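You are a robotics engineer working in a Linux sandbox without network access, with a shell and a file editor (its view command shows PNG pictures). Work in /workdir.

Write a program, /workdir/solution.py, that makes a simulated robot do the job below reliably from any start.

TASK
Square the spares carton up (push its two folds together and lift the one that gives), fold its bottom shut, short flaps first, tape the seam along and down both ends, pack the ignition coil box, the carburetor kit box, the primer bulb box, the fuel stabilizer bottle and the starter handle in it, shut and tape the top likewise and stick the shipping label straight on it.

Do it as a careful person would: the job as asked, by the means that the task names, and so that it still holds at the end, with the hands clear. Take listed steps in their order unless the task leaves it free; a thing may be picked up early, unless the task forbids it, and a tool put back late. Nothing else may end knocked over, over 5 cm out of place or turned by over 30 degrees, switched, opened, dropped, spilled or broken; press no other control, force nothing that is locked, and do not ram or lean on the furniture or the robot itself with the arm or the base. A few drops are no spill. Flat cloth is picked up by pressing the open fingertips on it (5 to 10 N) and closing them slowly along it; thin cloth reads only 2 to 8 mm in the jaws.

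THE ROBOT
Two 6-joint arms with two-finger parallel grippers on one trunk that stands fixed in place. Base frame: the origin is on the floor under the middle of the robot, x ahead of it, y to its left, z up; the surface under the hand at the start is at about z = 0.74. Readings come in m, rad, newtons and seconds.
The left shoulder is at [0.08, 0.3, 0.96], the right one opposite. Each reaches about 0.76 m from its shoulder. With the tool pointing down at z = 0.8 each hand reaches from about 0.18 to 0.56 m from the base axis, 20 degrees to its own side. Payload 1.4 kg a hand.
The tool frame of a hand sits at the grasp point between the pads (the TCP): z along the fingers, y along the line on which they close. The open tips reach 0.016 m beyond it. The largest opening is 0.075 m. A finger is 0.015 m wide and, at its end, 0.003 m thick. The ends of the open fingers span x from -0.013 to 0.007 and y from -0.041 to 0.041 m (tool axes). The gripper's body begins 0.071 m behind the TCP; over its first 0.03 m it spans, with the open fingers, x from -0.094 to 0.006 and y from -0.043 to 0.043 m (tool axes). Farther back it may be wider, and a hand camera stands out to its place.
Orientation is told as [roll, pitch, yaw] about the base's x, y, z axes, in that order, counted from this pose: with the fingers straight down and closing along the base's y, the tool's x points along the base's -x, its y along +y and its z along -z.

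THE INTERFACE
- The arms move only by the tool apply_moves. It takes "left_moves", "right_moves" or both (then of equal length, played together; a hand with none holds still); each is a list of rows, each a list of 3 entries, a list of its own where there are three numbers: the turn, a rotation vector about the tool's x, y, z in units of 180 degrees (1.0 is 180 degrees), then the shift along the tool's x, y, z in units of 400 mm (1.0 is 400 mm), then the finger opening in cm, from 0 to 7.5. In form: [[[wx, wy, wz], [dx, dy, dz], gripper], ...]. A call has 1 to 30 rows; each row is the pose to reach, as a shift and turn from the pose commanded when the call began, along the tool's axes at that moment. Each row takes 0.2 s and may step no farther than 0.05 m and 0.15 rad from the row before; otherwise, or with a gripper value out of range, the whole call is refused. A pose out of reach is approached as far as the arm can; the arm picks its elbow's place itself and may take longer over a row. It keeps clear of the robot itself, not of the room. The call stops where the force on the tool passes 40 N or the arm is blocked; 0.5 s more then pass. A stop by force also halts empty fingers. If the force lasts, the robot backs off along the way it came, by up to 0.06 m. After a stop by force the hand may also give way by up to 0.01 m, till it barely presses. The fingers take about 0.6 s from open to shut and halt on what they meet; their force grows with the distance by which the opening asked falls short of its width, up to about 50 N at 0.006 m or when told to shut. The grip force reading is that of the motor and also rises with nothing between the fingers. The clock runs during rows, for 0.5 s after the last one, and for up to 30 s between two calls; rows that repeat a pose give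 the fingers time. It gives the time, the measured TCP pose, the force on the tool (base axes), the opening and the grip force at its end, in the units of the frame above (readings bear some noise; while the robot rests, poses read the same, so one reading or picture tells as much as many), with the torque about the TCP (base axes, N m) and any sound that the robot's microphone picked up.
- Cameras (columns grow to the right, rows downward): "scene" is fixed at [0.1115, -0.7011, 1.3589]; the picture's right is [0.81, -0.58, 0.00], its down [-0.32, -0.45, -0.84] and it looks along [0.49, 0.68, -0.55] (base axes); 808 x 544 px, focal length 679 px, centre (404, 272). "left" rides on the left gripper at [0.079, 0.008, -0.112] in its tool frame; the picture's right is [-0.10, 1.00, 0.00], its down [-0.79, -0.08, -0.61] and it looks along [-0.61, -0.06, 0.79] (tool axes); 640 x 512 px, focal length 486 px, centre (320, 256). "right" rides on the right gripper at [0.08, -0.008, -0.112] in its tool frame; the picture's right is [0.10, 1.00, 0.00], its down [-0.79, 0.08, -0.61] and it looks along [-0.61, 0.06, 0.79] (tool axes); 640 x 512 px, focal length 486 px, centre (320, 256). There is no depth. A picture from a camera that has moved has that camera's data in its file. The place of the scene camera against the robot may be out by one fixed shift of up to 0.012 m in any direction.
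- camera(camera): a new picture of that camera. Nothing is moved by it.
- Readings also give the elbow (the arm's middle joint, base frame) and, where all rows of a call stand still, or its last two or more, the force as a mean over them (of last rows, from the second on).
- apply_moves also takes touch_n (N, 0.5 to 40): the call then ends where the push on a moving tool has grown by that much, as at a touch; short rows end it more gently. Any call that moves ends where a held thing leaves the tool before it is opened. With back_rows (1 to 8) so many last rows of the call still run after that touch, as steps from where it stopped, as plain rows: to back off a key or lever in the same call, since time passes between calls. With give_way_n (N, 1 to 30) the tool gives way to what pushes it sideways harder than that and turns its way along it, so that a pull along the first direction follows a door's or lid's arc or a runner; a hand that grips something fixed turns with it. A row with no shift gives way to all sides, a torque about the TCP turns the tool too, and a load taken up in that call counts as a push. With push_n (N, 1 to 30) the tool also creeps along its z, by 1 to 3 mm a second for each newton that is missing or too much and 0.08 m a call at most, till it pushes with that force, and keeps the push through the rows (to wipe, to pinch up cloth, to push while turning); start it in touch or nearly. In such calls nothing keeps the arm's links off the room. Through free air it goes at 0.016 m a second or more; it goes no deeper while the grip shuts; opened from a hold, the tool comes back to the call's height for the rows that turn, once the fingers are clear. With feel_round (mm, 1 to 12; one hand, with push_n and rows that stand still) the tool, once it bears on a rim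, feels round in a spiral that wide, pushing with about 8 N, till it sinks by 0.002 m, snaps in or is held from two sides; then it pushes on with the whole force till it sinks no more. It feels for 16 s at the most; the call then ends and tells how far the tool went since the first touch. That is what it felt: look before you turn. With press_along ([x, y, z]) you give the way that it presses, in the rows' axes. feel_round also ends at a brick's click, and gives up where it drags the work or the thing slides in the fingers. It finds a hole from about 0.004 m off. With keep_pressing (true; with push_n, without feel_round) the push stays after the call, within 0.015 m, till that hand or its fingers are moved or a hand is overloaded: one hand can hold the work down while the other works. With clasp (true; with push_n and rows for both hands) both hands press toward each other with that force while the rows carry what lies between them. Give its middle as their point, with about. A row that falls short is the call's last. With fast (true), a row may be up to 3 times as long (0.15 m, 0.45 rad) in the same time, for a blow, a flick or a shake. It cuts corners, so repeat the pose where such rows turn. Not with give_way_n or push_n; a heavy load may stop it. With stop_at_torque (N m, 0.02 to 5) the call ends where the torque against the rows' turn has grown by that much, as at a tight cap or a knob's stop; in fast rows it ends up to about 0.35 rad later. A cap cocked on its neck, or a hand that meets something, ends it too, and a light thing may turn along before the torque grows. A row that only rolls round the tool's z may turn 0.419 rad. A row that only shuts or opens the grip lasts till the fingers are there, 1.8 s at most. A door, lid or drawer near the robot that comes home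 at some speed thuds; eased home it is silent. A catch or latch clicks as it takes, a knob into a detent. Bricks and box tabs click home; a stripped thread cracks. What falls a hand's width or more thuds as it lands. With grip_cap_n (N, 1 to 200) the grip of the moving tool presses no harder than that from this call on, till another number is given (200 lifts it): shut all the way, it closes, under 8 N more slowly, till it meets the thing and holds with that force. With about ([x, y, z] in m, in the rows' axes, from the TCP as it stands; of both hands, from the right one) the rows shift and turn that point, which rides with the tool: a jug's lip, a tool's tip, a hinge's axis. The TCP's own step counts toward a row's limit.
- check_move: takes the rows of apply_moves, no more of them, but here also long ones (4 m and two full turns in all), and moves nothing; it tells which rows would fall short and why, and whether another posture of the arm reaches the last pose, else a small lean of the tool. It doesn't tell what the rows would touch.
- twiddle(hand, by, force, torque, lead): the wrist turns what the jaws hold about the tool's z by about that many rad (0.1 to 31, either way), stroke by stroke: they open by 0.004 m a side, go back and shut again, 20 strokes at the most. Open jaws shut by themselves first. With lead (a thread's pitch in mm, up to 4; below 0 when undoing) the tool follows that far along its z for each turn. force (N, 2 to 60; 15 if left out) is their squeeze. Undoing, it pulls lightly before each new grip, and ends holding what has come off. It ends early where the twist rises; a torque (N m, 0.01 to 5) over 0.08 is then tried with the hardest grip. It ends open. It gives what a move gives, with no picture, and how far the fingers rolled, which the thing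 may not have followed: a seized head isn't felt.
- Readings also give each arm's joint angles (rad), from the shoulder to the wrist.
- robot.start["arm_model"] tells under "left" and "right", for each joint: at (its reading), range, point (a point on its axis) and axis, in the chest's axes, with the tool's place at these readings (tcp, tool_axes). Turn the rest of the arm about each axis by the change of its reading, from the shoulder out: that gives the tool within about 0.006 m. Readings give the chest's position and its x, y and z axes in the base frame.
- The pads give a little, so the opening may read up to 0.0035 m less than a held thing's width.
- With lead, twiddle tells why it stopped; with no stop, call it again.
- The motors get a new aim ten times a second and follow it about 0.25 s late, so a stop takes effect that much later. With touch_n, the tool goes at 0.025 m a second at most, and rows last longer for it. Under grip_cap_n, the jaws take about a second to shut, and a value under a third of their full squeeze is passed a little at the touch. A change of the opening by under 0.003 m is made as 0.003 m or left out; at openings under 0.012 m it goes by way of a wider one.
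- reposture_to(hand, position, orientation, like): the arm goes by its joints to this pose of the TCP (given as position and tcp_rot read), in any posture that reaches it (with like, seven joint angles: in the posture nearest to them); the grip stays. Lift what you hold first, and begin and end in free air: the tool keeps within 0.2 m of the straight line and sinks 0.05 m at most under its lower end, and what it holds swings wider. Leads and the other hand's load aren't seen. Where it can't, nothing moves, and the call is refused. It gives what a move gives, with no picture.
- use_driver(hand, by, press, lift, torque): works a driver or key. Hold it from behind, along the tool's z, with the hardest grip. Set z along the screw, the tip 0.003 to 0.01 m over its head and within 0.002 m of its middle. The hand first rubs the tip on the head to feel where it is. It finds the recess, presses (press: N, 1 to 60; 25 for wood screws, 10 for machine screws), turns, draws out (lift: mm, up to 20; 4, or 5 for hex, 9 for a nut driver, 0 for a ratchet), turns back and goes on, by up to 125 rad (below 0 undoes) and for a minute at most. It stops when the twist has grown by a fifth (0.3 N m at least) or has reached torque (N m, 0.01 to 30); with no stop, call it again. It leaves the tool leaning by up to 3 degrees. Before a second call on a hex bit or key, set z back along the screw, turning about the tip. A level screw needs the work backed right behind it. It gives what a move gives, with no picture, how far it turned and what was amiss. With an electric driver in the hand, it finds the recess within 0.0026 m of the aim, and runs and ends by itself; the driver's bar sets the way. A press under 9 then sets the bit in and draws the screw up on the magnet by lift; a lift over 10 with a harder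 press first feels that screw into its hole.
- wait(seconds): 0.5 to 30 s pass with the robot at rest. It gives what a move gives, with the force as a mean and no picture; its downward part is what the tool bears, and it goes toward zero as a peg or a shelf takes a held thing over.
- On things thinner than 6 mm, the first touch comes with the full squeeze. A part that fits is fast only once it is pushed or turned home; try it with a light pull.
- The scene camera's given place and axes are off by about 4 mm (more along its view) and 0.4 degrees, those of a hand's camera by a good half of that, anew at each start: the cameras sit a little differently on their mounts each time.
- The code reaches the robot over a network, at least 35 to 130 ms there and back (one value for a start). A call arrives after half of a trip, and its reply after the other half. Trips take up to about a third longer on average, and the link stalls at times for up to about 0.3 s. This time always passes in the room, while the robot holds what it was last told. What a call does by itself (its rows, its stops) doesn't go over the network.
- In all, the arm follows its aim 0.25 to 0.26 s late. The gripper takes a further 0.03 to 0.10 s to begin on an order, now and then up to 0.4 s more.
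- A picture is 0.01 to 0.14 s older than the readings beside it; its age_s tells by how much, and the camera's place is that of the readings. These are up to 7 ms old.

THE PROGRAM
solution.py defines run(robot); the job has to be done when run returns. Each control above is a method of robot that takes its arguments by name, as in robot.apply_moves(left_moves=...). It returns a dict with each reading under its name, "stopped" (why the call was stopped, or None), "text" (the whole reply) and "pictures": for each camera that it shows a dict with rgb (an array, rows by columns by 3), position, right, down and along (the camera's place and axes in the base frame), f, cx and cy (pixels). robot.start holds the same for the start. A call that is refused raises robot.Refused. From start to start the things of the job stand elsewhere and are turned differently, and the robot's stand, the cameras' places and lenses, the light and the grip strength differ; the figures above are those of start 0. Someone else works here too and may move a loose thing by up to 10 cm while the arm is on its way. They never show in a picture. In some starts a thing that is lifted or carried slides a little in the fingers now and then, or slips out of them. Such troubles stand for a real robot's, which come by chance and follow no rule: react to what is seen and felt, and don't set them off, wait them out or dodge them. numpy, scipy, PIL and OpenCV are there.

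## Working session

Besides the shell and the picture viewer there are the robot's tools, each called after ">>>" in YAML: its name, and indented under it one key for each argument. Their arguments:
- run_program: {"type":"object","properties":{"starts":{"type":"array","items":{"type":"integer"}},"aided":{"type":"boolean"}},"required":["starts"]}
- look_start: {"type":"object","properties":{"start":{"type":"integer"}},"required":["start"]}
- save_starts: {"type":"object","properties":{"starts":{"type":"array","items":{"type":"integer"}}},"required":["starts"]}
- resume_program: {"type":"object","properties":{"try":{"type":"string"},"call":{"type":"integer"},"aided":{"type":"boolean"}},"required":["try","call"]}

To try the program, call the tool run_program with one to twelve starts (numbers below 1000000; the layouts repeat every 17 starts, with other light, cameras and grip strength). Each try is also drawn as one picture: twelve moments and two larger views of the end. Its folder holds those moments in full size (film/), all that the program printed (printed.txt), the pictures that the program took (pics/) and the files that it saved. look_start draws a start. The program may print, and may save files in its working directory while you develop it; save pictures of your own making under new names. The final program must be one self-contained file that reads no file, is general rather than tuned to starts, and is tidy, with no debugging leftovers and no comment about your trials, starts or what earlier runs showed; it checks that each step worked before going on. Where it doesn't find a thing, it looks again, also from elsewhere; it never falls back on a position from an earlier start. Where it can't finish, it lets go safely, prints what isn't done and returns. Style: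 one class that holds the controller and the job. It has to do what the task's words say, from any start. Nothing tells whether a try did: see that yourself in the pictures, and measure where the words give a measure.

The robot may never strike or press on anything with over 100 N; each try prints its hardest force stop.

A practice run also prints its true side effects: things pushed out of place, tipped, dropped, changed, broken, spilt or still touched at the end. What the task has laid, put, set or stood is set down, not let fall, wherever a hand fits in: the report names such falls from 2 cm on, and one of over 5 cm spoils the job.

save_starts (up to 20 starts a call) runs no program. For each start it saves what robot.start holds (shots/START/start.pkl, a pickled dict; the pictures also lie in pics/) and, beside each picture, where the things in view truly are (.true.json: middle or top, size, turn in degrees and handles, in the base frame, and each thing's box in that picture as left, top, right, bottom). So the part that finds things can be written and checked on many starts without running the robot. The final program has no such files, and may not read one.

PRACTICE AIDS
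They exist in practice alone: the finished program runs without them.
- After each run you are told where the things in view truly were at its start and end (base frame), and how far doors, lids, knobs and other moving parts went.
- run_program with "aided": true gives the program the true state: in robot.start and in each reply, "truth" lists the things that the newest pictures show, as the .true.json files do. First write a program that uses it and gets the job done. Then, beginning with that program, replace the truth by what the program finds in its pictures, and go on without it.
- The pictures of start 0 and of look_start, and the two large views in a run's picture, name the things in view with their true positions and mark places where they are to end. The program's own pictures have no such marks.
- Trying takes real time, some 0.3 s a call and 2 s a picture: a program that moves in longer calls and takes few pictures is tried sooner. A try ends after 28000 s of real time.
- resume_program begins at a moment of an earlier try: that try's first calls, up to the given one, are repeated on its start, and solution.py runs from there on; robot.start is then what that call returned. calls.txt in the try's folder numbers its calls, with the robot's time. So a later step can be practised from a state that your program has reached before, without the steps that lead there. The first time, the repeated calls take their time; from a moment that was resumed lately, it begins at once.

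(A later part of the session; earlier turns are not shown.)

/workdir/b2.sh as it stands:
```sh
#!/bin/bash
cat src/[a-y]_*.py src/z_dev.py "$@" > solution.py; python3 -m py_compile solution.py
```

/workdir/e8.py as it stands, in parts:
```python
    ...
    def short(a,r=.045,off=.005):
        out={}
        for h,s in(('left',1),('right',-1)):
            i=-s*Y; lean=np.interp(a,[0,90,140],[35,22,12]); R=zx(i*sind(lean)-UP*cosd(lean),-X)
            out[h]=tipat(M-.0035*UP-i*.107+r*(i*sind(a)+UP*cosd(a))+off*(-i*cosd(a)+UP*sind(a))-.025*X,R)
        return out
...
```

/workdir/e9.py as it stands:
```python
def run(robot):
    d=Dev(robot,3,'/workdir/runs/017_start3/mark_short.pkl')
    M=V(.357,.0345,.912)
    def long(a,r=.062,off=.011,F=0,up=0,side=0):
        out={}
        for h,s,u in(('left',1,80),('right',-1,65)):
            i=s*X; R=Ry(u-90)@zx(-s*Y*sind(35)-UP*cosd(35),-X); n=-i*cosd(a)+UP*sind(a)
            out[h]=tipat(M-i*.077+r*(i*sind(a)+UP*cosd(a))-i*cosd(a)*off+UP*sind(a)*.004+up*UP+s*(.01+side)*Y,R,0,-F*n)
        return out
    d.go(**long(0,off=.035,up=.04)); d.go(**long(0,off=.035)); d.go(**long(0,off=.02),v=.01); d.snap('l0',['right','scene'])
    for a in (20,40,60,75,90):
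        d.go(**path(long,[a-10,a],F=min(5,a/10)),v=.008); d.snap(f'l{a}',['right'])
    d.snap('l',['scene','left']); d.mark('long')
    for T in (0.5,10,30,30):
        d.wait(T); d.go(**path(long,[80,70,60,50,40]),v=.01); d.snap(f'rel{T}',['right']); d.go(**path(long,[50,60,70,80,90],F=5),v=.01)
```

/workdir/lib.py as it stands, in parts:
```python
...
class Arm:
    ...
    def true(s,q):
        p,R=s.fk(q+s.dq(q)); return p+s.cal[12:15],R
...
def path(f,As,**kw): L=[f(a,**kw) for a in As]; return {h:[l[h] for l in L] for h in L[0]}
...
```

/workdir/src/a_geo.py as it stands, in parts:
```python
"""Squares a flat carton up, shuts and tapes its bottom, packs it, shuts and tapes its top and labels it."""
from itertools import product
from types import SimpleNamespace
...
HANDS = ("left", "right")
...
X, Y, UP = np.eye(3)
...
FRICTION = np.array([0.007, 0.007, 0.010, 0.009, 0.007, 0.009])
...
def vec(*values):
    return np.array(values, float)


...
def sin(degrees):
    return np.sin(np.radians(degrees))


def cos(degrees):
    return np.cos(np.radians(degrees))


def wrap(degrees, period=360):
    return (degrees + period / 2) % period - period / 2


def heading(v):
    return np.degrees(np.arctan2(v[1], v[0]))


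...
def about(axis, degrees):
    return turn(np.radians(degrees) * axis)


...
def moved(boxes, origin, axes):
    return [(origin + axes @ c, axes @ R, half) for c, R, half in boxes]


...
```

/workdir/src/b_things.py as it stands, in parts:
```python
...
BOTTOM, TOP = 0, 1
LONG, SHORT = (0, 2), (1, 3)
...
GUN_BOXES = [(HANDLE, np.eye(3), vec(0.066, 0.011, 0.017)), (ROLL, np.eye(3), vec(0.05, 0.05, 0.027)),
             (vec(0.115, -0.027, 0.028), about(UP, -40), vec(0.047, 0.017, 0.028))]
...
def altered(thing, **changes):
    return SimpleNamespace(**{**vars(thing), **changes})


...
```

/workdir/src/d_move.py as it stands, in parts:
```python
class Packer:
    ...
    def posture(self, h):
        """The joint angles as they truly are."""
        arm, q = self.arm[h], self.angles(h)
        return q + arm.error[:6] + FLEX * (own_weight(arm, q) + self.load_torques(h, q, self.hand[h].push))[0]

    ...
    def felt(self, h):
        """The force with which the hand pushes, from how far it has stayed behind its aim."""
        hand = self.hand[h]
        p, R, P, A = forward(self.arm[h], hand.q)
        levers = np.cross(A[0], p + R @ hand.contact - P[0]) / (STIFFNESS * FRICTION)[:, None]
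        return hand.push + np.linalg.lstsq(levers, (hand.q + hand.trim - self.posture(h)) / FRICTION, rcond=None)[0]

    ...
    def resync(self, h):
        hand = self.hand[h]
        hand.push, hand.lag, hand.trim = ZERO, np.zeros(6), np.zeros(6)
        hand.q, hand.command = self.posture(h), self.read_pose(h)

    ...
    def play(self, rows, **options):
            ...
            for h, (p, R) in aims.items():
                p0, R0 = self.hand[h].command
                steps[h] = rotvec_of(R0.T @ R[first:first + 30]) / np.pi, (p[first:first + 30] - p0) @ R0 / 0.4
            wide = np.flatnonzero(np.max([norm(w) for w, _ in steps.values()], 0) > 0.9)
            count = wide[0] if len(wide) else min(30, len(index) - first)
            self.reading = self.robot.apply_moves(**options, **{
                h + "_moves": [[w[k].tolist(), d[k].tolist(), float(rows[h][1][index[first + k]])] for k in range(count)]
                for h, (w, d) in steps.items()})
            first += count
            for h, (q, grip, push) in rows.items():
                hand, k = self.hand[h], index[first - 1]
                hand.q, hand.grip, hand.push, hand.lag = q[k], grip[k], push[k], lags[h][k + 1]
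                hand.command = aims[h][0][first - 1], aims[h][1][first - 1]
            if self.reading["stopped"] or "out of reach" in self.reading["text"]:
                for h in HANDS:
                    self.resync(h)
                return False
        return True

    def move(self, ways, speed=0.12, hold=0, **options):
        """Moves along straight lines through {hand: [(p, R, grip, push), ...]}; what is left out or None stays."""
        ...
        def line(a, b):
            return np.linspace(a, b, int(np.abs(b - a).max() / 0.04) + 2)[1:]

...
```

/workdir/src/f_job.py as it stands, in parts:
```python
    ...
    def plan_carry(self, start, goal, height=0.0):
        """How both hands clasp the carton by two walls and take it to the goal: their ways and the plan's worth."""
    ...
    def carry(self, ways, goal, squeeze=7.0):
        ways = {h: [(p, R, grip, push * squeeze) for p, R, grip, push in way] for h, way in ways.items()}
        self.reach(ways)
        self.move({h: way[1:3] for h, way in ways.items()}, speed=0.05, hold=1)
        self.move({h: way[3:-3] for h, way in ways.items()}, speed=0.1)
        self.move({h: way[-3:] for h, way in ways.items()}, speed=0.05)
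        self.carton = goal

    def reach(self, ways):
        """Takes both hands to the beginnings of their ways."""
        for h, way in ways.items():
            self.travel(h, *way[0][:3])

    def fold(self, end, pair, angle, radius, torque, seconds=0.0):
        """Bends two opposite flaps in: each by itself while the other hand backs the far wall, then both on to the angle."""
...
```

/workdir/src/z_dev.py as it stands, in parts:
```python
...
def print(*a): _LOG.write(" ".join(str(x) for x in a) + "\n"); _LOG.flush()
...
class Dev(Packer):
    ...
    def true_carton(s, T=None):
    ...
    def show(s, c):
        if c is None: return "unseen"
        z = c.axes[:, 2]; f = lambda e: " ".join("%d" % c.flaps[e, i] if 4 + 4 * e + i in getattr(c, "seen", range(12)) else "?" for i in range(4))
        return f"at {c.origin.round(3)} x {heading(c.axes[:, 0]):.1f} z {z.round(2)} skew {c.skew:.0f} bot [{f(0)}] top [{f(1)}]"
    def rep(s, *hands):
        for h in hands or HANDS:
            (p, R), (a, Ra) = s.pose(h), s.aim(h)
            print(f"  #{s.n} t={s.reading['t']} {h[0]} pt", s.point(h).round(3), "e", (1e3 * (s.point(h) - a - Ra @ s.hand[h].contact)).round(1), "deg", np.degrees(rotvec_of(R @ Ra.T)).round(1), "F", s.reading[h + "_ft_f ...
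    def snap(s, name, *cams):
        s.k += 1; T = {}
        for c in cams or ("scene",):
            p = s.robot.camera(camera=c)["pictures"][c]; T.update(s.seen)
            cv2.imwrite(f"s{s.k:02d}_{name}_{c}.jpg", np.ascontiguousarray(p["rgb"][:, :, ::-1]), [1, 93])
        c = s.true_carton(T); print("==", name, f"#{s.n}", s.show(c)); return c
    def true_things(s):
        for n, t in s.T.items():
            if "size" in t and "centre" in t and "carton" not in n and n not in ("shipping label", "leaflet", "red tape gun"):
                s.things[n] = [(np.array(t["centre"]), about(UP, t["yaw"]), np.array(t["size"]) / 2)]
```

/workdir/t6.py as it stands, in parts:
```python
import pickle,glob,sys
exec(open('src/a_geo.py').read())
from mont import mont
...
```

View /workdir/v/a.png

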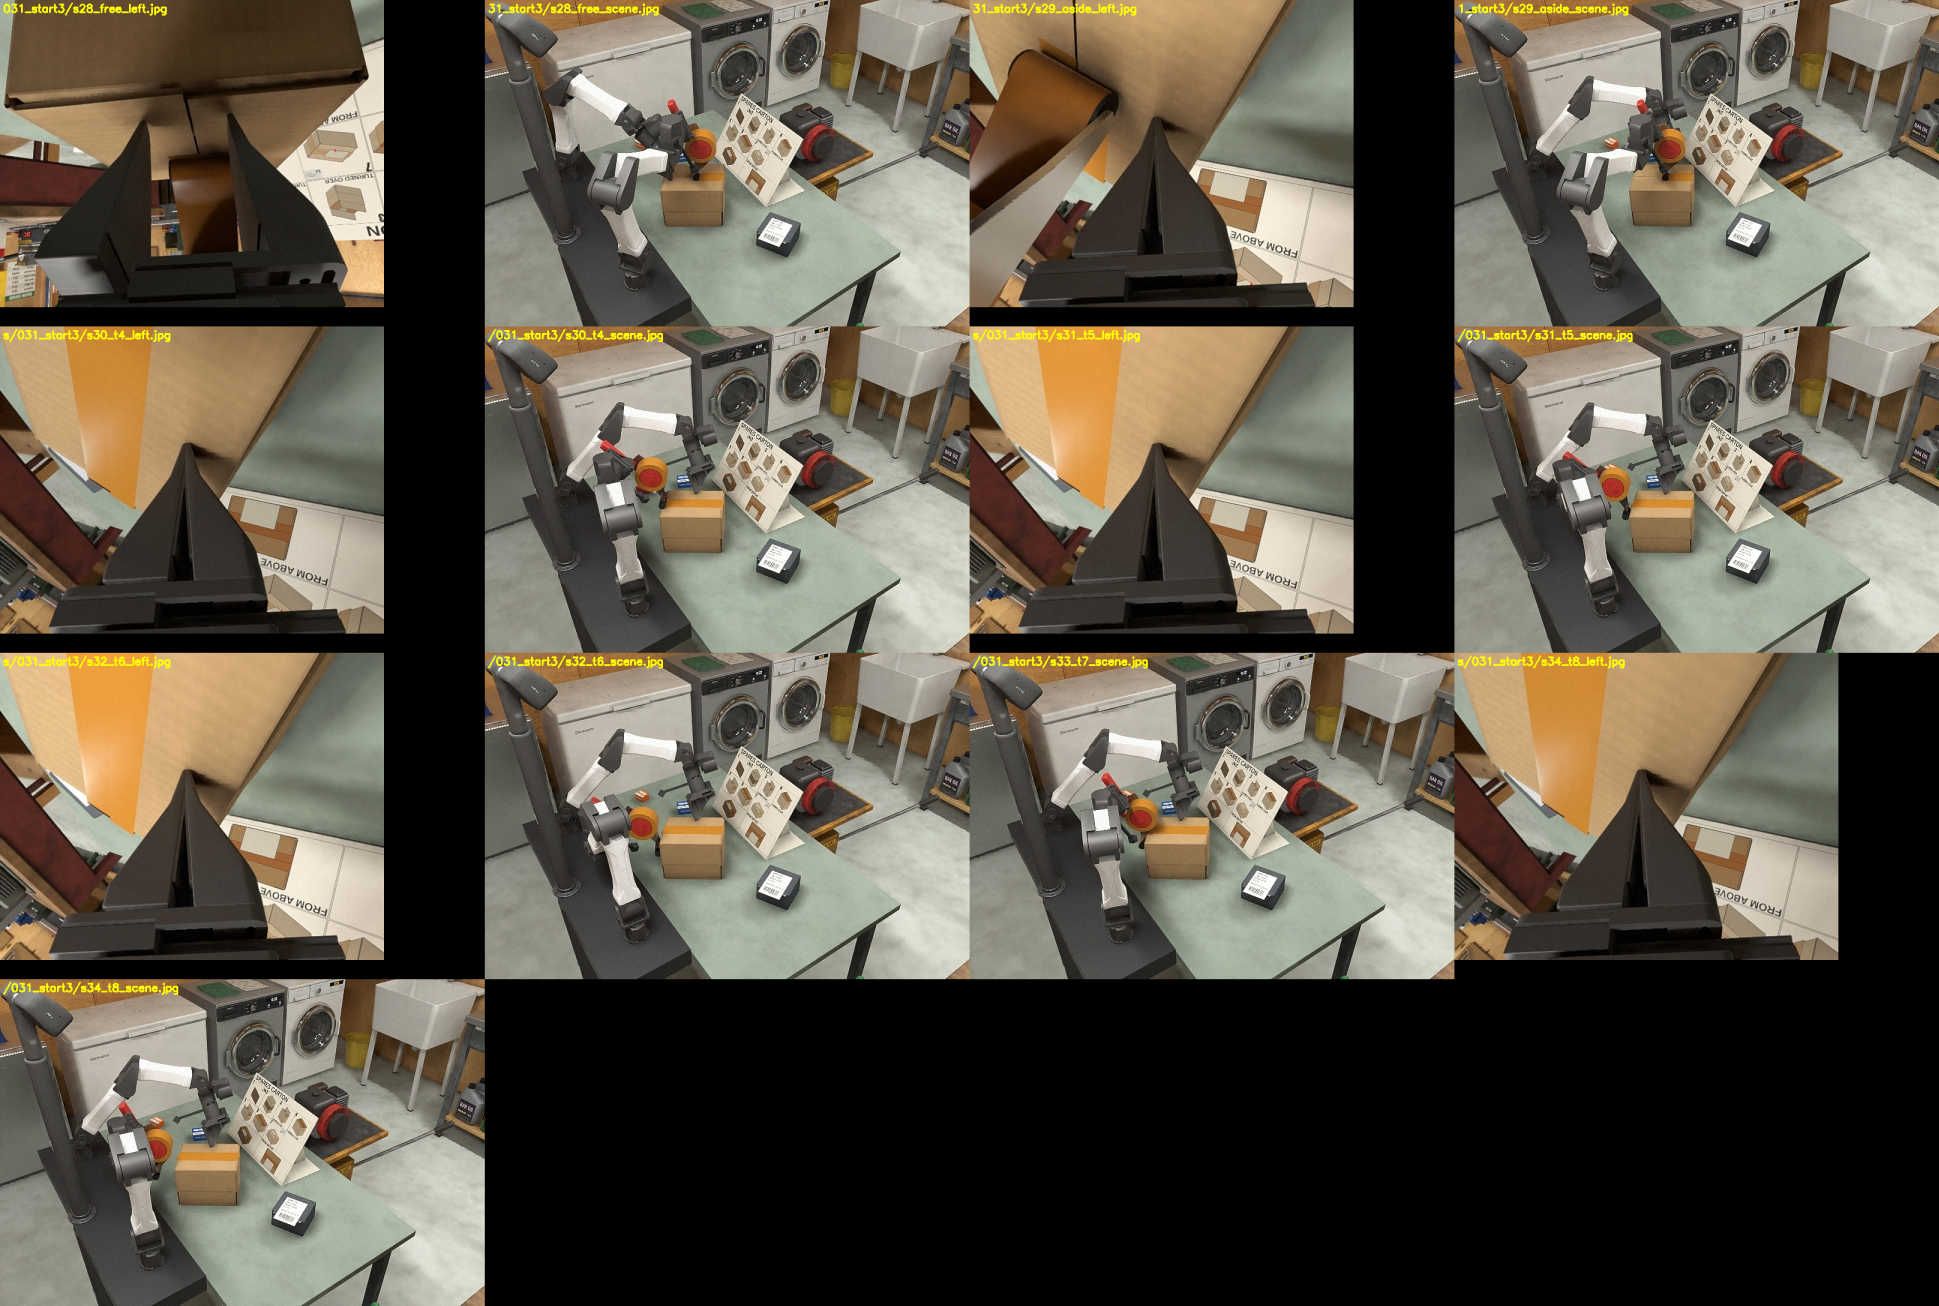

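```bash
cd /workdir
cat v/truth.txt | cut -c1-260; python3 - <<'E'
import json,glob,cv2,numpy as np
img=np.full((900,1400,3),255,'u1')
def px(x,y): return int(700-y*1000), int(950-x*1000)
for s in range(17):
    T={}
    for g in glob.glob(f'shots/{s}/**/*.true.json',recursive=True):
        d=json.load(open(g))
        for t in (d if isinstance(d,list) else d.get('things',d)): T[t['name']]=t
    for n,t in T.items():
        if 'size' in t and 'centre' in t:
            c=t['centre']; a=np.radians(t['yaw']); sx,sy=t['size'][:2]; ox=0
            if n=='spares carton': sx,sy,ox=.36,.247,.075
            col={'spares carton':(0,120,200),'leaflet':(0,0,0),'red tape gun':(0,0,255),'label feeder':(120,0,120),'shipping label':(200,200,200)}.get(n,(0,160,0))
            P=[px(c[0]+(ox+i*sx/2)*np.cos(a)-j*sy/2*np.sin(a),c[1]+(ox+i*sx/2)*np.sin(a)+j*sy/2*np.cos(a)) for i,j in((1,1),(1,-1),(-1,-1),(-1,1))]
            cv2.polylines(img,[np.array(P)],True,col,1); cv2.putText(img,str(s),P[0],0,.4,col,1)
for x in np.arange(.1,.9,.1): cv2.putText(img,'%.1f'%x,px(x,.68),0,.5,(0,0,0)); cv2.line(img,px(x,.64),px(x,-.7),(230,230,230))
for y in np.arange(-.6,.61,.1): cv2.putText(img,'%.1f'%y,px(.07,y),0,.5,(0,0,0)); cv2.line(img,px(.1,y),px(.9,y),(230,230,230))
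cv2.imwrite('v/a.png',img)
E
```

```text
0 L [0.327, 0.2984, 0.9992] R [0.2721, -0.0091, 0.9567] [0.017, 0.002, 0.007] chest [-0.0, -0.0001, 0.9601] cam [ 0.1115 -0.7011  1.3589] 678.6 486.4 486.4
     spares carton [0.35, 0.035, 0.742] [0.21, 0.096, 0.004] 2.0
     ignition coil box [0.581, 0.357, 0.758] [0.085, 0.052, 0.036] 4.0
     spares carton inside [0.352, -0.007, 0.818] [0.198, 0.138] 2.0
     carburetor kit box [0.346, 0.229, 0.752] [0.075, 0.048, 0.024] 122.0
     primer bulb box [0.476, 0.297, 0.756] [0.05, 0.04, 0.032] -134.0
     fuel stabilizer bottle [0.307, 0.458, 0.753] [0.088, 0.044, 0.026] 176.0
     starter handle [0.248, 0.343, 0.75] [0.078, 0.044, 0.02] -90.0
     shipping label [0.534, -0.339, 0.815] [0.076, 0.114, 0.0] -63.0
     spares carton left wall [0.32, 0.034, 0.748] [0.395, 0.037, 0.749] 2.0
     spares carton back wall [0.5, 0.041, 0.751] [0.605, 0.045, 0.749] 178.0
1 L [0.223, 0.5076, 1.0211] R [0.2732, -0.0311, 0.983] [-0.002, -0.014, 0.007] chest [0.0, -0.0001, 0.9601] cam [-0.2852  1.5908  1.361 ] 747.3 486.4 486.4
     spares carton [0.492, 0.053, 0.742] [0.21, 0.096, 0.004] -87.0
     ignition coil box [0.669, 0.385, 0.758] [0.085, 0.052, 0.036] 84.0
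     spares carton inside [0.45, 0.051, 0.818] [0.198, 0.138] -87.0
     carburetor kit box [0.417, 0.221, 0.752] [0.075, 0.048, 0.024] -174.0
     primer bulb box [0.468, 0.463, 0.756] [0.05, 0.04, 0.032] -85.0
     fuel stabilizer bottle [0.589, 0.227, 0.753] [0.088, 0.044, 0.026] -103.0
     starter handle [0.314, 0.172, 0.75] [0.078, 0.044, 0.02] 57.0
     shipping label [0.553, -0.463, 0.815] [0.076, 0.114, 0.0] -62.0
     spares carton back wall [0.498, -0.097, 0.751] [0.503, -0.202, 0.749] 178.0
     spares carton left wall [0.49, 0.083, 0.748] [0.494, 0.008, 0.749] 2.0
     red tape gun [0.353, -0.379, 0.769] [0.307, 0.125, 0.058] 91.0
2 L [0.3093, 0.2487, 0.9556] R [0.27, -0.0533, 0.9563] [0.004, -0.014, 0.004] chest [0.0, 0.0002, 0.9601] cam [ 0.1278 -0.6431  1.4775] 663.7 486.4 486.4
     spares carton [0.368, 0.031, 0.742] [0.21, 0.096, 0.004] -119.0
     ignition coil box [0.365, 0.322, 0.758] [0.085, 0.052, 0.036] -30.0
     spares carton inside [0.332, 0.051, 0.818] [0.198, 0.138] -119.0
     carburetor kit box [0.228, 0.222, 0.752] [0.075, 0.048, 0.024] -22.0
     primer bulb box [0.412, 0.462, 0.756] [0.05, 0.04, 0.032] -153.0
     fuel stabilizer bottle [0.477, 0.223, 0.753] [0.088, 0.044, 0.026] -10.0
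     starter handle [0.542, 0.325, 0.75] [0.078, 0.044, 0.02] 123.0
     shipping label [0.432, -0.372, 0.815] [0.076, 0.114, 0.0] -101.0
     spares carton back wall [0.295, -0.1, 0.751] [0.243, -0.191, 0.749] 178.0
     spares carton right wall [0.28, -0.126, 0.744] [0.317, -0.061, 0.743] 2.0
3 L [0.2777, 0.3293, 1.0291] R [0.2717, 0.0083, 0.9571] [0.021, 0.002, 0.007] chest [-0.0002, 0.0001, 0.9599] cam [-0.2006 -1.1592  1.9075] 747.3 486.4 486.4
     spares carton [0.357, 0.124, 0.742] [0.21, 0.096, 0.004] -76.0
     ignition coil box [0.568, 0.298, 0.758] [0.085, 0.052, 0.036] -24.0
     spares carton inside [0.316, 0.114, 0.818] [0.198, 0.138] -76.0
     carburetor kit box [0.275, 0.443, 0.752] [0.075, 0.048, 0.024] 23.0
     primer bulb box [0.443, 0.494, 0.756] [0.05, 0.04, 0.032] -74.0
     fuel stabilizer bottle [0.397, 0.355, 0.753] [0.088, 0.044, 0.026] -61.0
     starter handle [0.289, 0.322, 0.75] [0.078, 0.044, 0.02] -93.0
     shipping label [0.549, -0.338, 0.815] [0.076, 0.114, 0.0] -63.0
     spares carton back wall [0.392, -0.022, 0.751] [0.417, -0.124, 0.749] 178.0
     spares carton right wall [0.399, -0.052, 0.744] [0.382, 0.021, 0.743] 2.0
     spares carton left wall [0.35, 0.153, 0.748] [0.368, 0.08, 0.749] 2.0
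4 L [0.3428, 0.1998, 0.9552] R [0.3242, -0.0888, 0.9562] [0.0, -0.017, 0.007] chest [0.0001, 0.0001, 0.9598] cam [ 0.0351 -1.081   1.6748] 718.0 486.4 486.4
     spares carton [0.443, -0.014, 0.742] [0.21, 0.096, 0.004] -71.0
     ignition coil box [0.669, 0.243, 0.758] [0.085, 0.052, 0.036] 135.0
     spares carton inside [0.403, -0.028, 0.818] [0.198, 0.138] -71.0
     carburetor kit box [0.671, 0.404, 0.752] [0.075, 0.048, 0.024] -152.0
     primer bulb box [0.454, 0.275, 0.756] [0.05, 0.04, 0.032] -168.0
     fuel stabilizer bottle [0.295, 0.397, 0.753] [0.088, 0.044, 0.026] -147.0
     starter handle [0.269, 0.21, 0.75] [0.078, 0.044, 0.02] 7.0
     shipping label [0.495, -0.359, 0.815] [0.076, 0.114, 0.0] -100.0
     spares carton left wall [0.433, 0.014, 0.748] [0.457, -0.057, 0.749] 2.0
     spares carton back wall [0.491, -0.156, 0.751] [0.525, -0.255, 0.749] 178.0
5 L [0.329, 0.218, 1.0005] R [0.3559, -0.4815, 0.9546] [-0.024, -0.007, -0.004] chest [0.0, -0.0001, 0.96] cam [-0.0785  1.1582  1.2517] 747.3 486.4 486.4
     spares carton [0.417, 0.001, 0.742] [0.21, 0.096, 0.004] -97.0
     ignition coil box [0.59, 0.006, 0.758] [0.085, 0.052, 0.036] 93.0
     spares carton inside [0.375, 0.007, 0.818] [0.198, 0.138] -97.0
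     carburetor kit box [0.467, 0.41, 0.752] [0.075, 0.048, 0.024] 36.0
     primer bulb box [0.552, 0.189, 0.756] [0.05, 0.04, 0.032] -59.0
     fuel stabilizer bottle [0.445, 0.216, 0.753] [0.088, 0.044, 0.026] -170.0
     starter handle [0.311, 0.275, 0.75] [0.078, 0.044, 0.02] 52.0
     shipping label [0.534, -0.302, 0.815] [0.076, 0.114, 0.0] -93.0
     red tape gun [0.347, -0.401, 0.769] [0.307, 0.125, 0.058] 79.0
     label feeder [0.56, -0.303, 0.777] [0.12, 0.118, 0.075] -93.0
     spares carton left wall [0.421, 0.031, 0.748] [0.411, -0.043, 0.749] 2.0
     spares carton right wall [0.394, -0.177, 0.744] [0.404, -0.103, 0.743] 2.0
6 L [0.3202, 0.3469, 1.0316] R [0.273, -0.0026, 0.9571] [0.019, -0.002, 0.003] chest [0.0001, -0.0002, 0.9601] cam [-0.328   1.5852  1.4249] 747.3 486.4 486.4
     ignition coil box [0.446, 0.341, 0.758] [0.085, 0.052, 0.036] -116.0
     spares carton inside [0.281, 0.025, 0.818] [0.198, 0.138] -25.0
     carburetor kit box [0.558, 0.472, 0.752] [0.075, 0.048, 0.024] 178.0
     primer bulb box [0.427, 0.484, 0.756] [0.05, 0.04, 0.032] -119.0
     fuel stabilizer bottle [0.583, 0.268, 0.753] [0.088, 0.044, 0.026] -17.0
     starter handle [0.315, 0.428, 0.75] [0.078, 0.044, 0.02] 33.0
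     shipping label [0.441, -0.318, 0.815] [0.076, 0.114, 0.0] -112.0
     spares carton left wall [0.271, 0.076, 0.748] [0.339, 0.044, 0.749] 2.0
     spares carton back wall [0.435, 0.0, 0.751] [0.53, -0.044, 0.749] 178.0
7 L [0.2693, 0.2921, 1.0294] R [0.2716, -0.0239, 0.9564] [0.01, -0.002, 0.005] chest [0.0001, -0.0, 0.9601] cam [0.0284 1.0159 0.8748] 563.4 486.4 486.4
     spares carton [0.425, 0.12, 0.742] [0.21, 0.096, 0.004] -67.0
     ignition coil box [0.522, 0.35, 0.758] [0.085, 0.052, 0.036] -41.0
     spares carton inside [0.387, 0.103, 0.818] [0.198, 0.138] -67.0
     carburetor kit box [0.628, 0.495, 0.752] [0.075, 0.048, 0.024] -71.0
     primer bulb box [0.259, 0.448, 0.756] [0.05, 0.04, 0.032] -3.0
     fuel stabilizer bottle [0.606, 0.164, 0.753] [0.088, 0.044, 0.026] 30.0
     starter handle [0.284, 0.272, 0.75] [0.078, 0.044, 0.02] 120.0
     shipping label [0.538, -0.285, 0.815] [0.076, 0.114, 0.0] -128.0
     spares carton back wall [0.484, -0.018, 0.751] [0.524, -0.115, 0.749] 178.0
     spares carton left wall [0.414, 0.147, 0.748] [0.443, 0.078, 0.749] 2.0
     red tape gun [0.336, -0.32, 0.769] [0.307, 0.125, 0.058] 102.0
8 L [0.3554, 0.1796, 0.956] R [0.2508, -0.104, 1.0166] [0.021, -0.002, 0.005] chest [-0.0001, -0.0, 0.9601] cam [ 0.2727 -0.8211  1.3792] 548.9 486.4 486.4
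     spares carton [0.469, -0.048, 0.742] [0.21, 0.096, 0.004] -111.0
     ignition coil box [0.662, 0.144, 0.758] [0.085, 0.052, 0.036] 93.0
     spares carton inside [0.43, -0.033, 0.818] [0.198, 0.138] -111.0
     carburetor kit box [0.543, 0.235, 0.752] [0.075, 0.048, 0.024] 86.0
     primer bulb box [0.407, 0.41, 0.756] [0.05, 0.04, 0.032] -54.0
     fuel stabilizer bottle [0.487, 0.134, 0.753] [0.088, 0.044, 0.026] 164.0
     starter handle [0.415, 0.257, 0.75] [0.078, 0.044, 0.02] -47.0
     shipping label [0.525, -0.432, 0.815] [0.076, 0.114, 0.0] -67.0
     spares carton left wall [0.48, -0.02, 0.748] [0.453, -0.09, 0.749] 2.0
     spares carton back wall [0.416, -0.188, 0.751] [0.378, -0.286, 0.749] 178.0
     spares carton right wall [0.405, -0.216, 0.744] [0.432, -0.146, 0.743] 2.0
9 L [0.1979, 0.5227, 1.0113] R [0.2724, -0.0036, 0.9569] [0.016, 0.0, 0.005] chest [0.0002, -0.0001, 0.96] cam [0.1884 0.999  1.3654] 665.8 486.4 486.4
     spares carton [0.494, 0.106, 0.742] [0.21, 0.096, 0.004] -120.0
     ignition coil box [0.692, 0.196, 0.758] [0.085, 0.052, 0.036] -58.0
     spares carton inside [0.457, 0.127, 0.818] [0.198, 0.138] -120.0
     carburetor kit box [0.557, 0.508, 0.752] [0.075, 0.048, 0.024] 56.0
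     primer bulb box [0.731, 0.374, 0.756] [0.05, 0.04, 0.032] -136.0
     fuel stabilizer bottle [0.702, 0.518, 0.753] [0.088, 0.044, 0.026] 102.0
     starter handle [0.552, 0.4, 0.75] [0.078, 0.044, 0.02] -60.0
     shipping label [0.657, -0.282, 0.815] [0.076, 0.114, 0.0] -77.0
     spares carton back wall [0.418, -0.024, 0.751] [0.365, -0.115, 0.749] 178.0
     spares carton left wall [0.509, 0.132, 0.748] [0.471, 0.067, 0.749] 2.0
10 L [0.2291, 0.5065, 0.9788] R [0.2692, -0.054, 0.956] [0.0, -0.012, 0.003] chest [-0.0001, -0.0002, 0.96] cam [-0.1203 -1.4365  1.7616] 747.3 486.4 486.4
     spares carton [0.324, 0.02, 0.742] [0.21, 0.096, 0.004] -77.0
     ignition coil box [0.505, 0.271, 0.758] [0.085, 0.052, 0.036] -173.0
     spares carton inside [0.283, 0.01, 0.818] [0.198, 0.138] -77.0
     carburetor kit box [0.61, 0.449, 0.752] [0.075, 0.048, 0.024] 174.0
     primer bulb box [0.407, 0.209, 0.756] [0.05, 0.04, 0.032] -81.0
     fuel stabilizer bottle [0.523, 0.159, 0.753] [0.088, 0.044, 0.026] -35.0
     starter handle [0.384, 0.299, 0.75] [0.078, 0.044, 0.02] -179.0
     shipping label [0.56, -0.419, 0.815] [0.076, 0.114, 0.0] -53.0
     spares carton back wall [0.357, -0.127, 0.751] [0.38, -0.229, 0.749] 178.0
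     spares carton left wall [0.317, 0.049, 0.748] [0.334, -0.024, 0.749] 2.0
     spares carton right wall [0.364, -0.156, 0.744] [0.347, -0.083, 0.743] 2.0
11 L [0.293, 0.5616, 0.9565] R [0.3219, -0.0934, 0.9572] [0.025, -0.016, 0.002] chest [0.0001, 0.0001, 0.96] cam [-0.1327 -0.97    2.1441] 747.3 486.4 486.4
     spares carton [0.357, -0.042, 0.742] [0.21, 0.096, 0.004] -72.0
     ignition coil box [0.557, 0.406, 0.758] [0.085, 0.052, 0.036] -121.0
     spares carton inside [0.317, -0.055, 0.818] [0.198, 0.138] -72.0
     carburetor kit box [0.366, 0.366, 0.752] [0.075, 0.048, 0.024] -43.0
     primer bulb box [0.461, 0.345, 0.756] [0.05, 0.04, 0.032] -63.0
     fuel stabilizer bottle [0.518, 0.221, 0.753] [0.088, 0.044, 0.026] 12.0
     starter handle [0.29, 0.228, 0.75] [0.078, 0.044, 0.02] 21.0
     shipping label [0.597, -0.465, 0.815] [0.076, 0.114, 0.0] -95.0
     spares carton left wall [0.348, -0.014, 0.748] [0.371, -0.085, 0.749] 2.0
     spares carton back wall [0.403, -0.185, 0.751] [0.435, -0.285, 0.749] 178.0
12 L [0.291, 0.2697, 0.9553] R [0.3069, -0.3776, 0.952] [-0.014, 0.014, -0.005] chest [-0.0001, 0.0001, 0.96] cam [-0.3155  0.9742  1.2485] 747.3 486.4 486.4
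     spares carton [0.388, 0.091, 0.742] [0.21, 0.096, 0.004] -84.0
     ignition coil box [0.239, 0.435, 0.758] [0.085, 0.052, 0.036] -26.0
     spares carton inside [0.346, 0.087, 0.818] [0.198, 0.138] -84.0
     carburetor kit box [0.579, 0.285, 0.752] [0.075, 0.048, 0.024] -11.0
     primer bulb box [0.475, 0.264, 0.756] [0.05, 0.04, 0.032] 150.0
     fuel stabilizer bottle [0.408, 0.419, 0.753] [0.088, 0.044, 0.026] 40.0
     starter handle [0.287, 0.279, 0.75] [0.078, 0.044, 0.02] -57.0
     shipping label [0.423, -0.383, 0.815] [0.076, 0.114, 0.0] -61.0
     red tape gun [0.248, -0.333, 0.769] [0.307, 0.125, 0.058] 94.0
     label feeder [0.445, -0.371, 0.777] [0.12, 0.118, 0.075] -61.0
     spares carton left wall [0.384, 0.121, 0.748] [0.393, 0.047, 0.749] 2.0
13 L [0.1903, 0.5229, 0.9784] R [0.3041, -0.3819, 0.9527] [-0.002, 0.016, -0.005] chest [0.0001, -0.0, 0.9599] cam [-0.1214 -1.6019  1.4325] 747.3 486.4 486.4
     ignition coil box [0.455, 0.232, 0.758] [0.085, 0.052, 0.036] -61.0
     spares carton inside [0.242, 0.103, 0.818] [0.198, 0.138] -81.0
     carburetor kit box [0.508, 0.401, 0.752] [0.075, 0.048, 0.024] -146.0
     primer bulb box [0.656, 0.314, 0.756] [0.05, 0.04, 0.032] 81.0
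     fuel stabilizer bottle [0.545, -0.01, 0.753] [0.088, 0.044, 0.026] -105.0
     starter handle [0.375, 0.38, 0.75] [0.078, 0.044, 0.02] -85.0
     shipping label [0.466, -0.296, 0.815] [0.076, 0.114, 0.0] -100.0
     red tape gun [0.287, -0.431, 0.769] [0.307, 0.125, 0.058] 88.0
     label feeder [0.491, -0.3, 0.777] [0.12, 0.118, 0.075] -100.0
     spares carton right wall [0.313, -0.067, 0.744] [0.301, 0.007, 0.743] 2.0
     spares carton back wall [0.308, -0.038, 0.751] [0.326, -0.141, 0.749] 178.0
14 L [0.2982, 0.2581, 1.0194] R [0.2711, -0.0235, 0.957] [0.016, 0.0, 0.009] chest [0.0, -0.0001, 0.96] cam [0.0851 0.879  1.318 ] 706.9 486.4 486.4
     spares carton [0.348, 0.061, 0.742] [0.21, 0.096, 0.004] -63.0
     ignition coil box [0.609, 0.107, 0.758] [0.085, 0.052, 0.036] 85.0
     spares carton inside [0.31, 0.042, 0.818] [0.198, 0.138] -63.0
     carburetor kit box [0.344, 0.293, 0.752] [0.075, 0.048, 0.024] 163.0
     primer bulb box [0.666, 0.382, 0.756] [0.05, 0.04, 0.032] 68.0
     fuel stabilizer bottle [0.376, 0.403, 0.753] [0.088, 0.044, 0.026] 108.0
     starter handle [0.453, 0.293, 0.75] [0.078, 0.044, 0.02] 99.0
     shipping label [0.657, -0.356, 0.815] [0.076, 0.114, 0.0] -82.0
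     spares carton left wall [0.334, 0.088, 0.748] [0.368, 0.021, 0.749] 2.0
     spares carton back wall [0.415, -0.073, 0.751] [0.463, -0.167, 0.749] 178.0
15 L [0.3136, 0.3559, 0.9548] R [0.273, -0.366, 0.9551] [0.007, -0.011, 0.012] chest [0.0001, -0.0001, 0.9599] cam [0.6317 0.6582 1.3981] 747.3 486.4 486.4
     spares carton [0.301, -0.247, 0.742] [0.21, 0.096, 0.004] -125.0
     ignition coil box [0.477, -0.168, 0.758] [0.085, 0.052, 0.036] 41.0
     spares carton inside [0.266, -0.223, 0.818] [0.198, 0.138] -125.0
     carburetor kit box [0.6, -0.028, 0.752] [0.075, 0.048, 0.024] 48.0
     primer bulb box [0.513, 0.047, 0.756] [0.05, 0.04, 0.032] 43.0
     fuel stabilizer bottle [0.357, 0.067, 0.753] [0.088, 0.044, 0.026] -119.0
     starter handle [0.368, -0.039, 0.75] [0.078, 0.044, 0.02] 42.0
     shipping label [0.053, -0.526, 0.815] [0.076, 0.114, 0.0] -157.0
     spares carton back wall [0.216, -0.37, 0.751] [0.156, -0.457, 0.749] 178.0
     spares carton left wall [0.318, -0.222, 0.748] [0.275, -0.284, 0.749] 2.0
     leaflet [0.486, -0.49, 0.873] [0.42, 0.193, 0.265] -137.0
16 L [0.3333, 0.276, 0.9546] R [0.2718, -0.0158, 0.9563] [0.014, 0.002, 0.005] chest [0.0002, 0.0, 0.9602] cam [ 0.1592 -2.0235  1.9432] 747.3 486.4 486.4
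     spares carton [0.334, 0.103, 0.742] [0.21, 0.096, 0.004] -83.0
     ignition coil box [0.621, 0.263, 0.758] [0.085, 0.052, 0.036] -125.0
     spares carton inside [0.293, 0.098, 0.818] [0.198, 0.138] -83.0
     carburetor kit box [0.326, 0.469, 0.752] [0.075, 0.048, 0.024] 43.0
     primer bulb box [0.5, 0.224, 0.756] [0.05, 0.04, 0.032] -19.0
     fuel stabilizer bottle [0.627, 0.386, 0.753] [0.088, 0.044, 0.026] -25.0
     starter handle [0.385, 0.354, 0.75] [0.078, 0.044, 0.02] -41.0
     shipping label [0.633, -0.36, 0.815] [0.076, 0.114, 0.0] -97.0
     spares carton back wall [0.352, -0.046, 0.751] [0.365, -0.15, 0.749] 178.0
     spares carton right wall [0.356, -0.076, 0.744] [0.347, -0.002, 0.743] 2.0
     spares carton left wall [0.331, 0.133, 0.748] [0.34, 0.058, 0.749] 2.0
```

View /workdir/v/a.png

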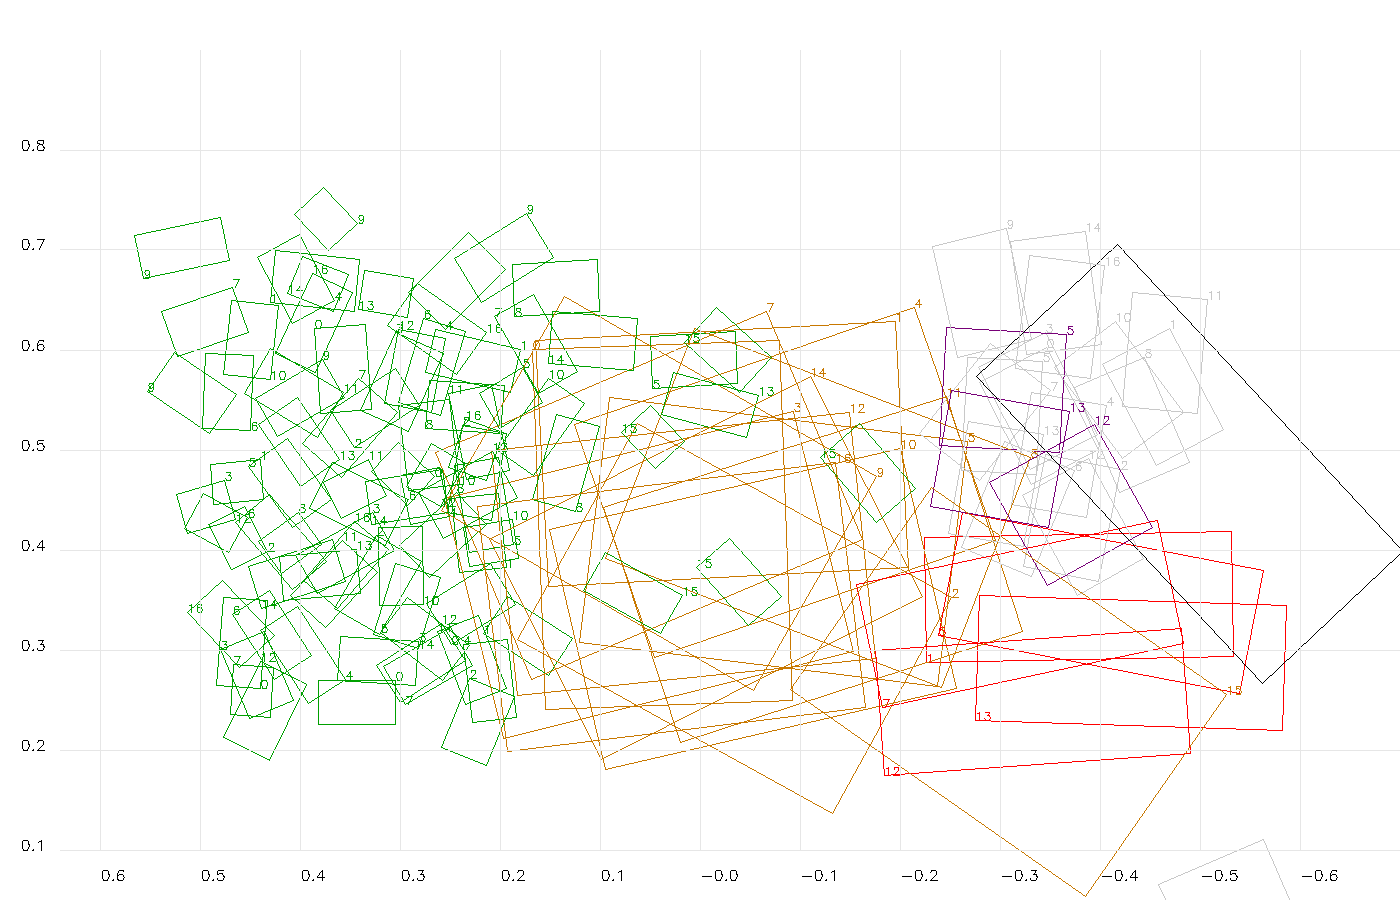

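```bash
cd /workdir; grep "==" runs/018_start3/log.txt runs/017_start3/log.txt | cut -c1-170; cat e9.py | tail -12; python3 - <<'E'
import cv2,numpy as np
a=cv2.imread('shots/15/pics/000_scene.png') if __import__('os').path.exists('shots/15/pics/000_scene.png') else None
import glob; print(glob.glob('shots/15/*')+glob.glob('shots/15/*/*'))
E
```

```text
runs/018_start3/log.txt:== l0 #126 carton [0.278, 0.037, 0.864] -90.0 90  kbf=0 ktf=1 kw=92 fbf=0 ftf=0 lbf=91 lw=87 rbf=93 rtf=0 rw=87
runs/018_start3/log.txt:== l20 #128 carton [0.279, 0.037, 0.864] -95.0 90  kbf=13 ktf=1 kw=89 fbf=14 ftf=0 lbf=91 lw=90 rbf=93 rtf=0 rw=90
runs/018_start3/log.txt:== l40 #130 carton [0.275, 0.042, 0.864] -98.0 90  kbf=25 ktf=0 kw=89 fbf=33 ftf=0 lbf=91 ltf=1 lw=90 rbf=93 rw=90
runs/018_start3/log.txt:== l60 #132 carton [0.273, 0.042, 0.864] -98.0 90  kbf=36 ktf=-1 kw=89 fbf=54 ftf=2 lbf=91 ltf=1 lw=90 rbf=93 rw=90
runs/018_start3/log.txt:== l75 #134 carton [0.268, 0.043, 0.864] -98.0 90  kbf=37 ktf=-1 kw=89 fbf=73 ftf=6 lbf=91 ltf=1 lw=90 rbf=93 rw=90
runs/018_start3/log.txt:== l90 #136 carton [0.269, 0.043, 0.864] -98.0 90  kbf=37 ktf=0 kw=89 fbf=77 ftf=5 lbf=91 ltf=1 lw=90 rbf=93 rw=90
runs/018_start3/log.txt:== l #138 carton [0.269, 0.043, 0.864] -98.0 90  kbf=37 ktf=0 kw=89 fbf=77 ftf=5 lbf=91 ltf=1 lw=90 rbf=93 rtf=0 rw=90
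runs/018_start3/log.txt:== rel0.5 #142 carton [0.251, 0.048, 0.864] -102.0 90  kbf=19 ktf=0 kw=89 fbf=49 ftf=1 lbf=91 ltf=1 lw=90 rbf=93 rtf=0 rw=90
runs/018_start3/log.txt:== rel10 #146 carton [0.24, 0.056, 0.864] -103.0 90  kbf=22 ktf=7 kw=92 fbf=41 ftf=1 lbf=90 ltf=0 lw=87 rbf=93 rtf=0 rw=87
runs/018_start3/log.txt:== rel30 #150 carton [0.232, 0.066, 0.864] -108.0 90  kbf=21 ktf=7 kw=92 fbf=42 ftf=1 lbf=90 ltf=0 lw=87 rbf=93 rtf=0 rw=87
runs/018_start3/log.txt:== rel30 #154 carton [0.278, 0.15, 0.864] -151.0 90  kbf=17 ktf=7 kw=92 fbf=42 ftf=1 lbf=90 ltf=1 lw=87 rbf=93 rtf=0 rw=87
runs/017_start3/log.txt:== s150 #112 carton [0.279, 0.037, 0.864] -90.0 90  kw=92 fbf=0 ftf=1 lbf=143 ltf=1 lw=88 rbf=149 rtf=0 rw=88
runs/017_start3/log.txt:== r150 #114 carton [0.28, 0.037, 0.864] -90.0 90  kbf=0 kw=92 fbf=0 lbf=75 ltf=1 lw=88 rbf=78 rtf=0 rw=88
runs/017_start3/log.txt:== s150 #116 carton [0.28, 0.037, 0.864] -90.0 90  kw=92 fbf=0 ftf=0 lbf=148 ltf=1 lw=87 rbf=153 rtf=0 rw=87
runs/017_start3/log.txt:== r150h #119 carton [0.28, 0.037, 0.864] -90.0 90  kbf=0 kw=92 fbf=0 lbf=91 ltf=1 lw=87 rbf=93 rtf=0 rw=87
    def long(a,r=.062,off=.011,F=0,up=0,side=0):
        out={}
        for h,s,u in(('left',1,80),('right',-1,65)):
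            i=s*X; R=Ry(u-90)@zx(-s*Y*sind(35)-UP*cosd(35),-X); n=-i*cosd(a)+UP*sind(a)
            out[h]=tipat(M-i*.077+r*(i*sind(a)+UP*cosd(a))-i*cosd(a)*off+UP*sind(a)*.004+up*UP+s*(.01+side)*Y,R,0,-F*n)
        return out
    d.go(**long(0,off=.035,up=.04)); d.go(**long(0,off=.035)); d.go(**long(0,off=.02),v=.01); d.snap('l0',['right','scene'])
    for a in (20,40,60,75,90):
        d.go(**path(long,[a-10,a],F=min(5,a/10)),v=.008); d.snap(f'l{a}',['right'])
    d.snap('l',['scene','left']); d.mark('long')
    for T in (0.5,10,30,30):
        d.wait(T); d.go(**path(long,[80,70,60,50,40]),v=.01); d.snap(f'rel{T}',['right']); d.go(**path(long,[50,60,70,80,90],F=5),v=.01)
['shots/15/start.pkl', 'shots/15/pics', 'shots/15/pics/000_scene.png', 'shots/15/pics/000_left.json', 'shots/15/pics/000_left.png', 'shots/15/pics/000_scene.json', 'shots/15/pics/000_scene.true.json', 'shots/15/pics/000_right.true.json', 'shots/15/pics/000_right.png', 'shots/15/pics/000_left.true.json', 'shots/15/pics/000_right.json']
```

```bash
cd /workdir; python3 - <<'E'
s=open('src/d_move.py').read()
i=s.index("            first += count"); j=s.index("        return True\n\n    def move")
s=s[:i]+'''            short = re.search(r"out of reach.*?row (\\d+)", self.reading["text"])
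            first += int(short[1]) if short else count
            for h, (q, grip, push) in rows.items():
                hand, k = self.hand[h], index[first - 1]
                hand.q, hand.grip, hand.push, hand.lag = q[k], grip[k], push[k], lags[h][k + 1]
                hand.command = aims[h][0][first - 1], aims[h][1][first - 1]
            reset = [h for h in HANDS if self.reading["stopped"] or f"{h} hand out of reach" in self.reading["text"]]
            for h in reset:
                self.resync(h)
            if reset:
                return False
'''+s[j:]
s=s.replace("(hand.q + hand.trim - self.posture(h)) / FRICTION","(hand.q - self.posture(h)) / FRICTION")
open('src/d_move.py','w').write(s)
s=open('src/a_geo.py').read().replace("from itertools","import re\nfrom itertools"); open('src/a_geo.py','w').write(s)
E
cat > e17.py <<'E'
def run(robot):
    import pickle
    d=Dev(robot,cal=3); old=pickle.load(open('/workdir/runs/016_start3/mark_short.pkl','rb')); d.T=old['T']; d.n=109
    for h in HANDS: d.hand[h].command=old['cmd'][h]; d.hand[h].grip=0
    d.carton=d.true_carton(d.T); print(d.show(d.carton)); d.true_things()
    d.things['leaflet']=[(vec(.759,.044,.873),about(UP,-93)@about(X,-25),vec(.21,.005,.146)),(vec(.759,.044,.745),about(UP,-93),vec(.21,.097,.005))]
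    d.things['gun']=moved(GUN_BOXES,vec(.403,-.347,.74),about(UP,92)); d.things['feeder']=[(vec(.572,-.326,.777),about(UP,-63),vec(.06,.059,.038))]
    c=d.snap('begin'); d.carton=c
    goal=altered(c,origin=vec(.42,-.02,c.origin[2]),axes=about(UP,wrap(150-heading(c.axes[:,0]),180))@c.axes)
    ways,w=d.plan_carry(c,goal,.01); print('worth',w)
    d.carry(ways,goal); d.rep(); d.carton=d.snap('moved')
    d.fold(BOTTOM,LONG,90,.057,.3,1); d.carton=d.snap('long','scene','left')
E
./b2.sh e17.py
```

```text
(no output)
```

>>> resume_program:
  try: "016_start3"
  call: 109
  aided: true

```text
start 3: the program ran to its end; ended at 213 s after 62 calls; force stops 0; side effects: spares carton is still touched; spares carton back is still touched; spares carton front bottom is still touched; picture: runs/032_start3/film.png
truly, at the start (base frame, m): spares carton middle [0.357, 0.124, 0.742], turned -76.0 degrees; ignition coil box middle [0.568, 0.298, 0.758], turned -24.0 degrees; spares carton inside top [0.316, 0.114, 0.818], turned -76.0 degrees; carburetor kit box middle [0.275, 0.443, 0.752], turned 23.0 degrees; primer bulb box middle [0.443, 0.494, 0.756], turned -74.0 degrees; fuel stabilizer bottle middle [0.397, 0.355, 0.753], turned -61.0 degrees; starter handle middle [0.289, 0.322, 0.75], turned -93.0 degrees; shipping label middle [0.549, -0.338, 0.815], turned -63.0 degrees; spares carton back bottom flap middle [0.308, -0.042, 0.751], turned to 0.0 degrees (shut 90.0, open 0.0); spares carton right bottom flap middle [0.319, -0.071, 0.744], turned to -0.0 degrees (shut 90.0, open 0.0); spares carton front bottom flap middle [0.273, 0.103, 0.742], turned to 0.0 degrees (shut 90.0, open 0.0); spares carton back wall middle [0.392, -0.022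, 0.751], turned to 178.0 degrees (shut 90.0, open 0.0); spares carton left bottom flap middle [0.27, 0.134, 0.748], turned to 0.0 degrees (shut 90.0, open 0.0); spares carton right wall middle [0.399, -0.052, 0.744], turned to 2.0 degrees (shut 90.0, open 0.0); spares carton left wall middle [0.35, 0.153, 0.748], turned to 2.0 degrees (shut 90.0, open 0.0); spares carton back top flap middle [0.476, -0.002, 0.751], turned to 0.0 degrees (shut 90.0, open 0.0)
truly, at the end (base frame, m): spares carton middle [0.386, -0.082, 0.899], turned -34.0 degrees; primer bulb box middle [0.443, 0.494, 0.756], turned -74.0 degrees; shipping label middle [0.549, -0.338, 0.815], turned -63.0 degrees; spares carton front bottom flap middle [0.355, -0.07, 0.978], turned to 1.3 degrees (shut 90.0, open 0.0); spares carton back bottom flap middle [0.44, 0.055, 0.995], turned to 1.1 degrees (shut 90.0, open 0.0); spares carton back wall middle [0.472, 0.044, 0.915], turned to 92.3 degrees (shut 90.0, open 0.0); spares carton right bottom flap middle [0.463, -0.048, 0.996], turned to 56.7 degrees (shut 90.0, open 0.0); spares carton back top flap middle [0.504, 0.032, 0.836], turned to 1.3 degrees (shut 90.0, open 0.0); spares carton right wall middle [0.511, -0.074, 0.948], turned to 87.7 degrees (shut 90.0, open 0.0); spares carton front top flap middle [0.418, -0.094, 0.819], turned to -1.5 degrees (shut 90.0, open 0.0); spares carton right top flap middle [0.541, -0.085, 0.872], turned to 0.1 degrees (shut 90.0, open 0.0); red tape gun middle [0.403, -0.347, 0.769], turned 92.0 degrees; leaflet middle [0.759, 0.044, 0.873], turned -93.0 degrees; label feeder middle [0.572, -0.326, 0.777], turned -63.0 degrees
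truly, parts that move: spares carton back bottom flap turns from 90 (shut) to 0 (open) degrees: 0 at the start, 0 to 5.1 on the way, 1.1 at the end; spares carton right bottom flap turns from 90 (shut) to 0 (open) degrees: -0 at the start, -0 to 110.7 on the way, 56.7 at the end; spares carton front bottom flap turns from 90 (shut) to 0 (open) degrees: 0 at the start, 0 to 5 on the way, 1.3 at the end; spares carton back wall turns from 90 (shut) to 0 (open) degrees: 178 at the start, 45 to 178 on the way, 92.3 at the end; spares carton left bottom flap turns from 90 (shut) to 0 (open) degrees: 0 at the start, 0 to 118 on the way, 60.7 at the end; spares carton right wall turns from 90 (shut) to 0 (open) degrees: 2 at the start, 2 to 135 on the way, 87.7 at the end; spares carton left wall turns from 90 (shut) to 0 (open) degrees: 2 at the start, 2 to 135 on the way, 87.7 at the end; spares carton back top flap turns from 90 (shut) to 0 (open) degrees: 0 at the start, -1.1 to 8.5 on the way, 1.3 at the end
```

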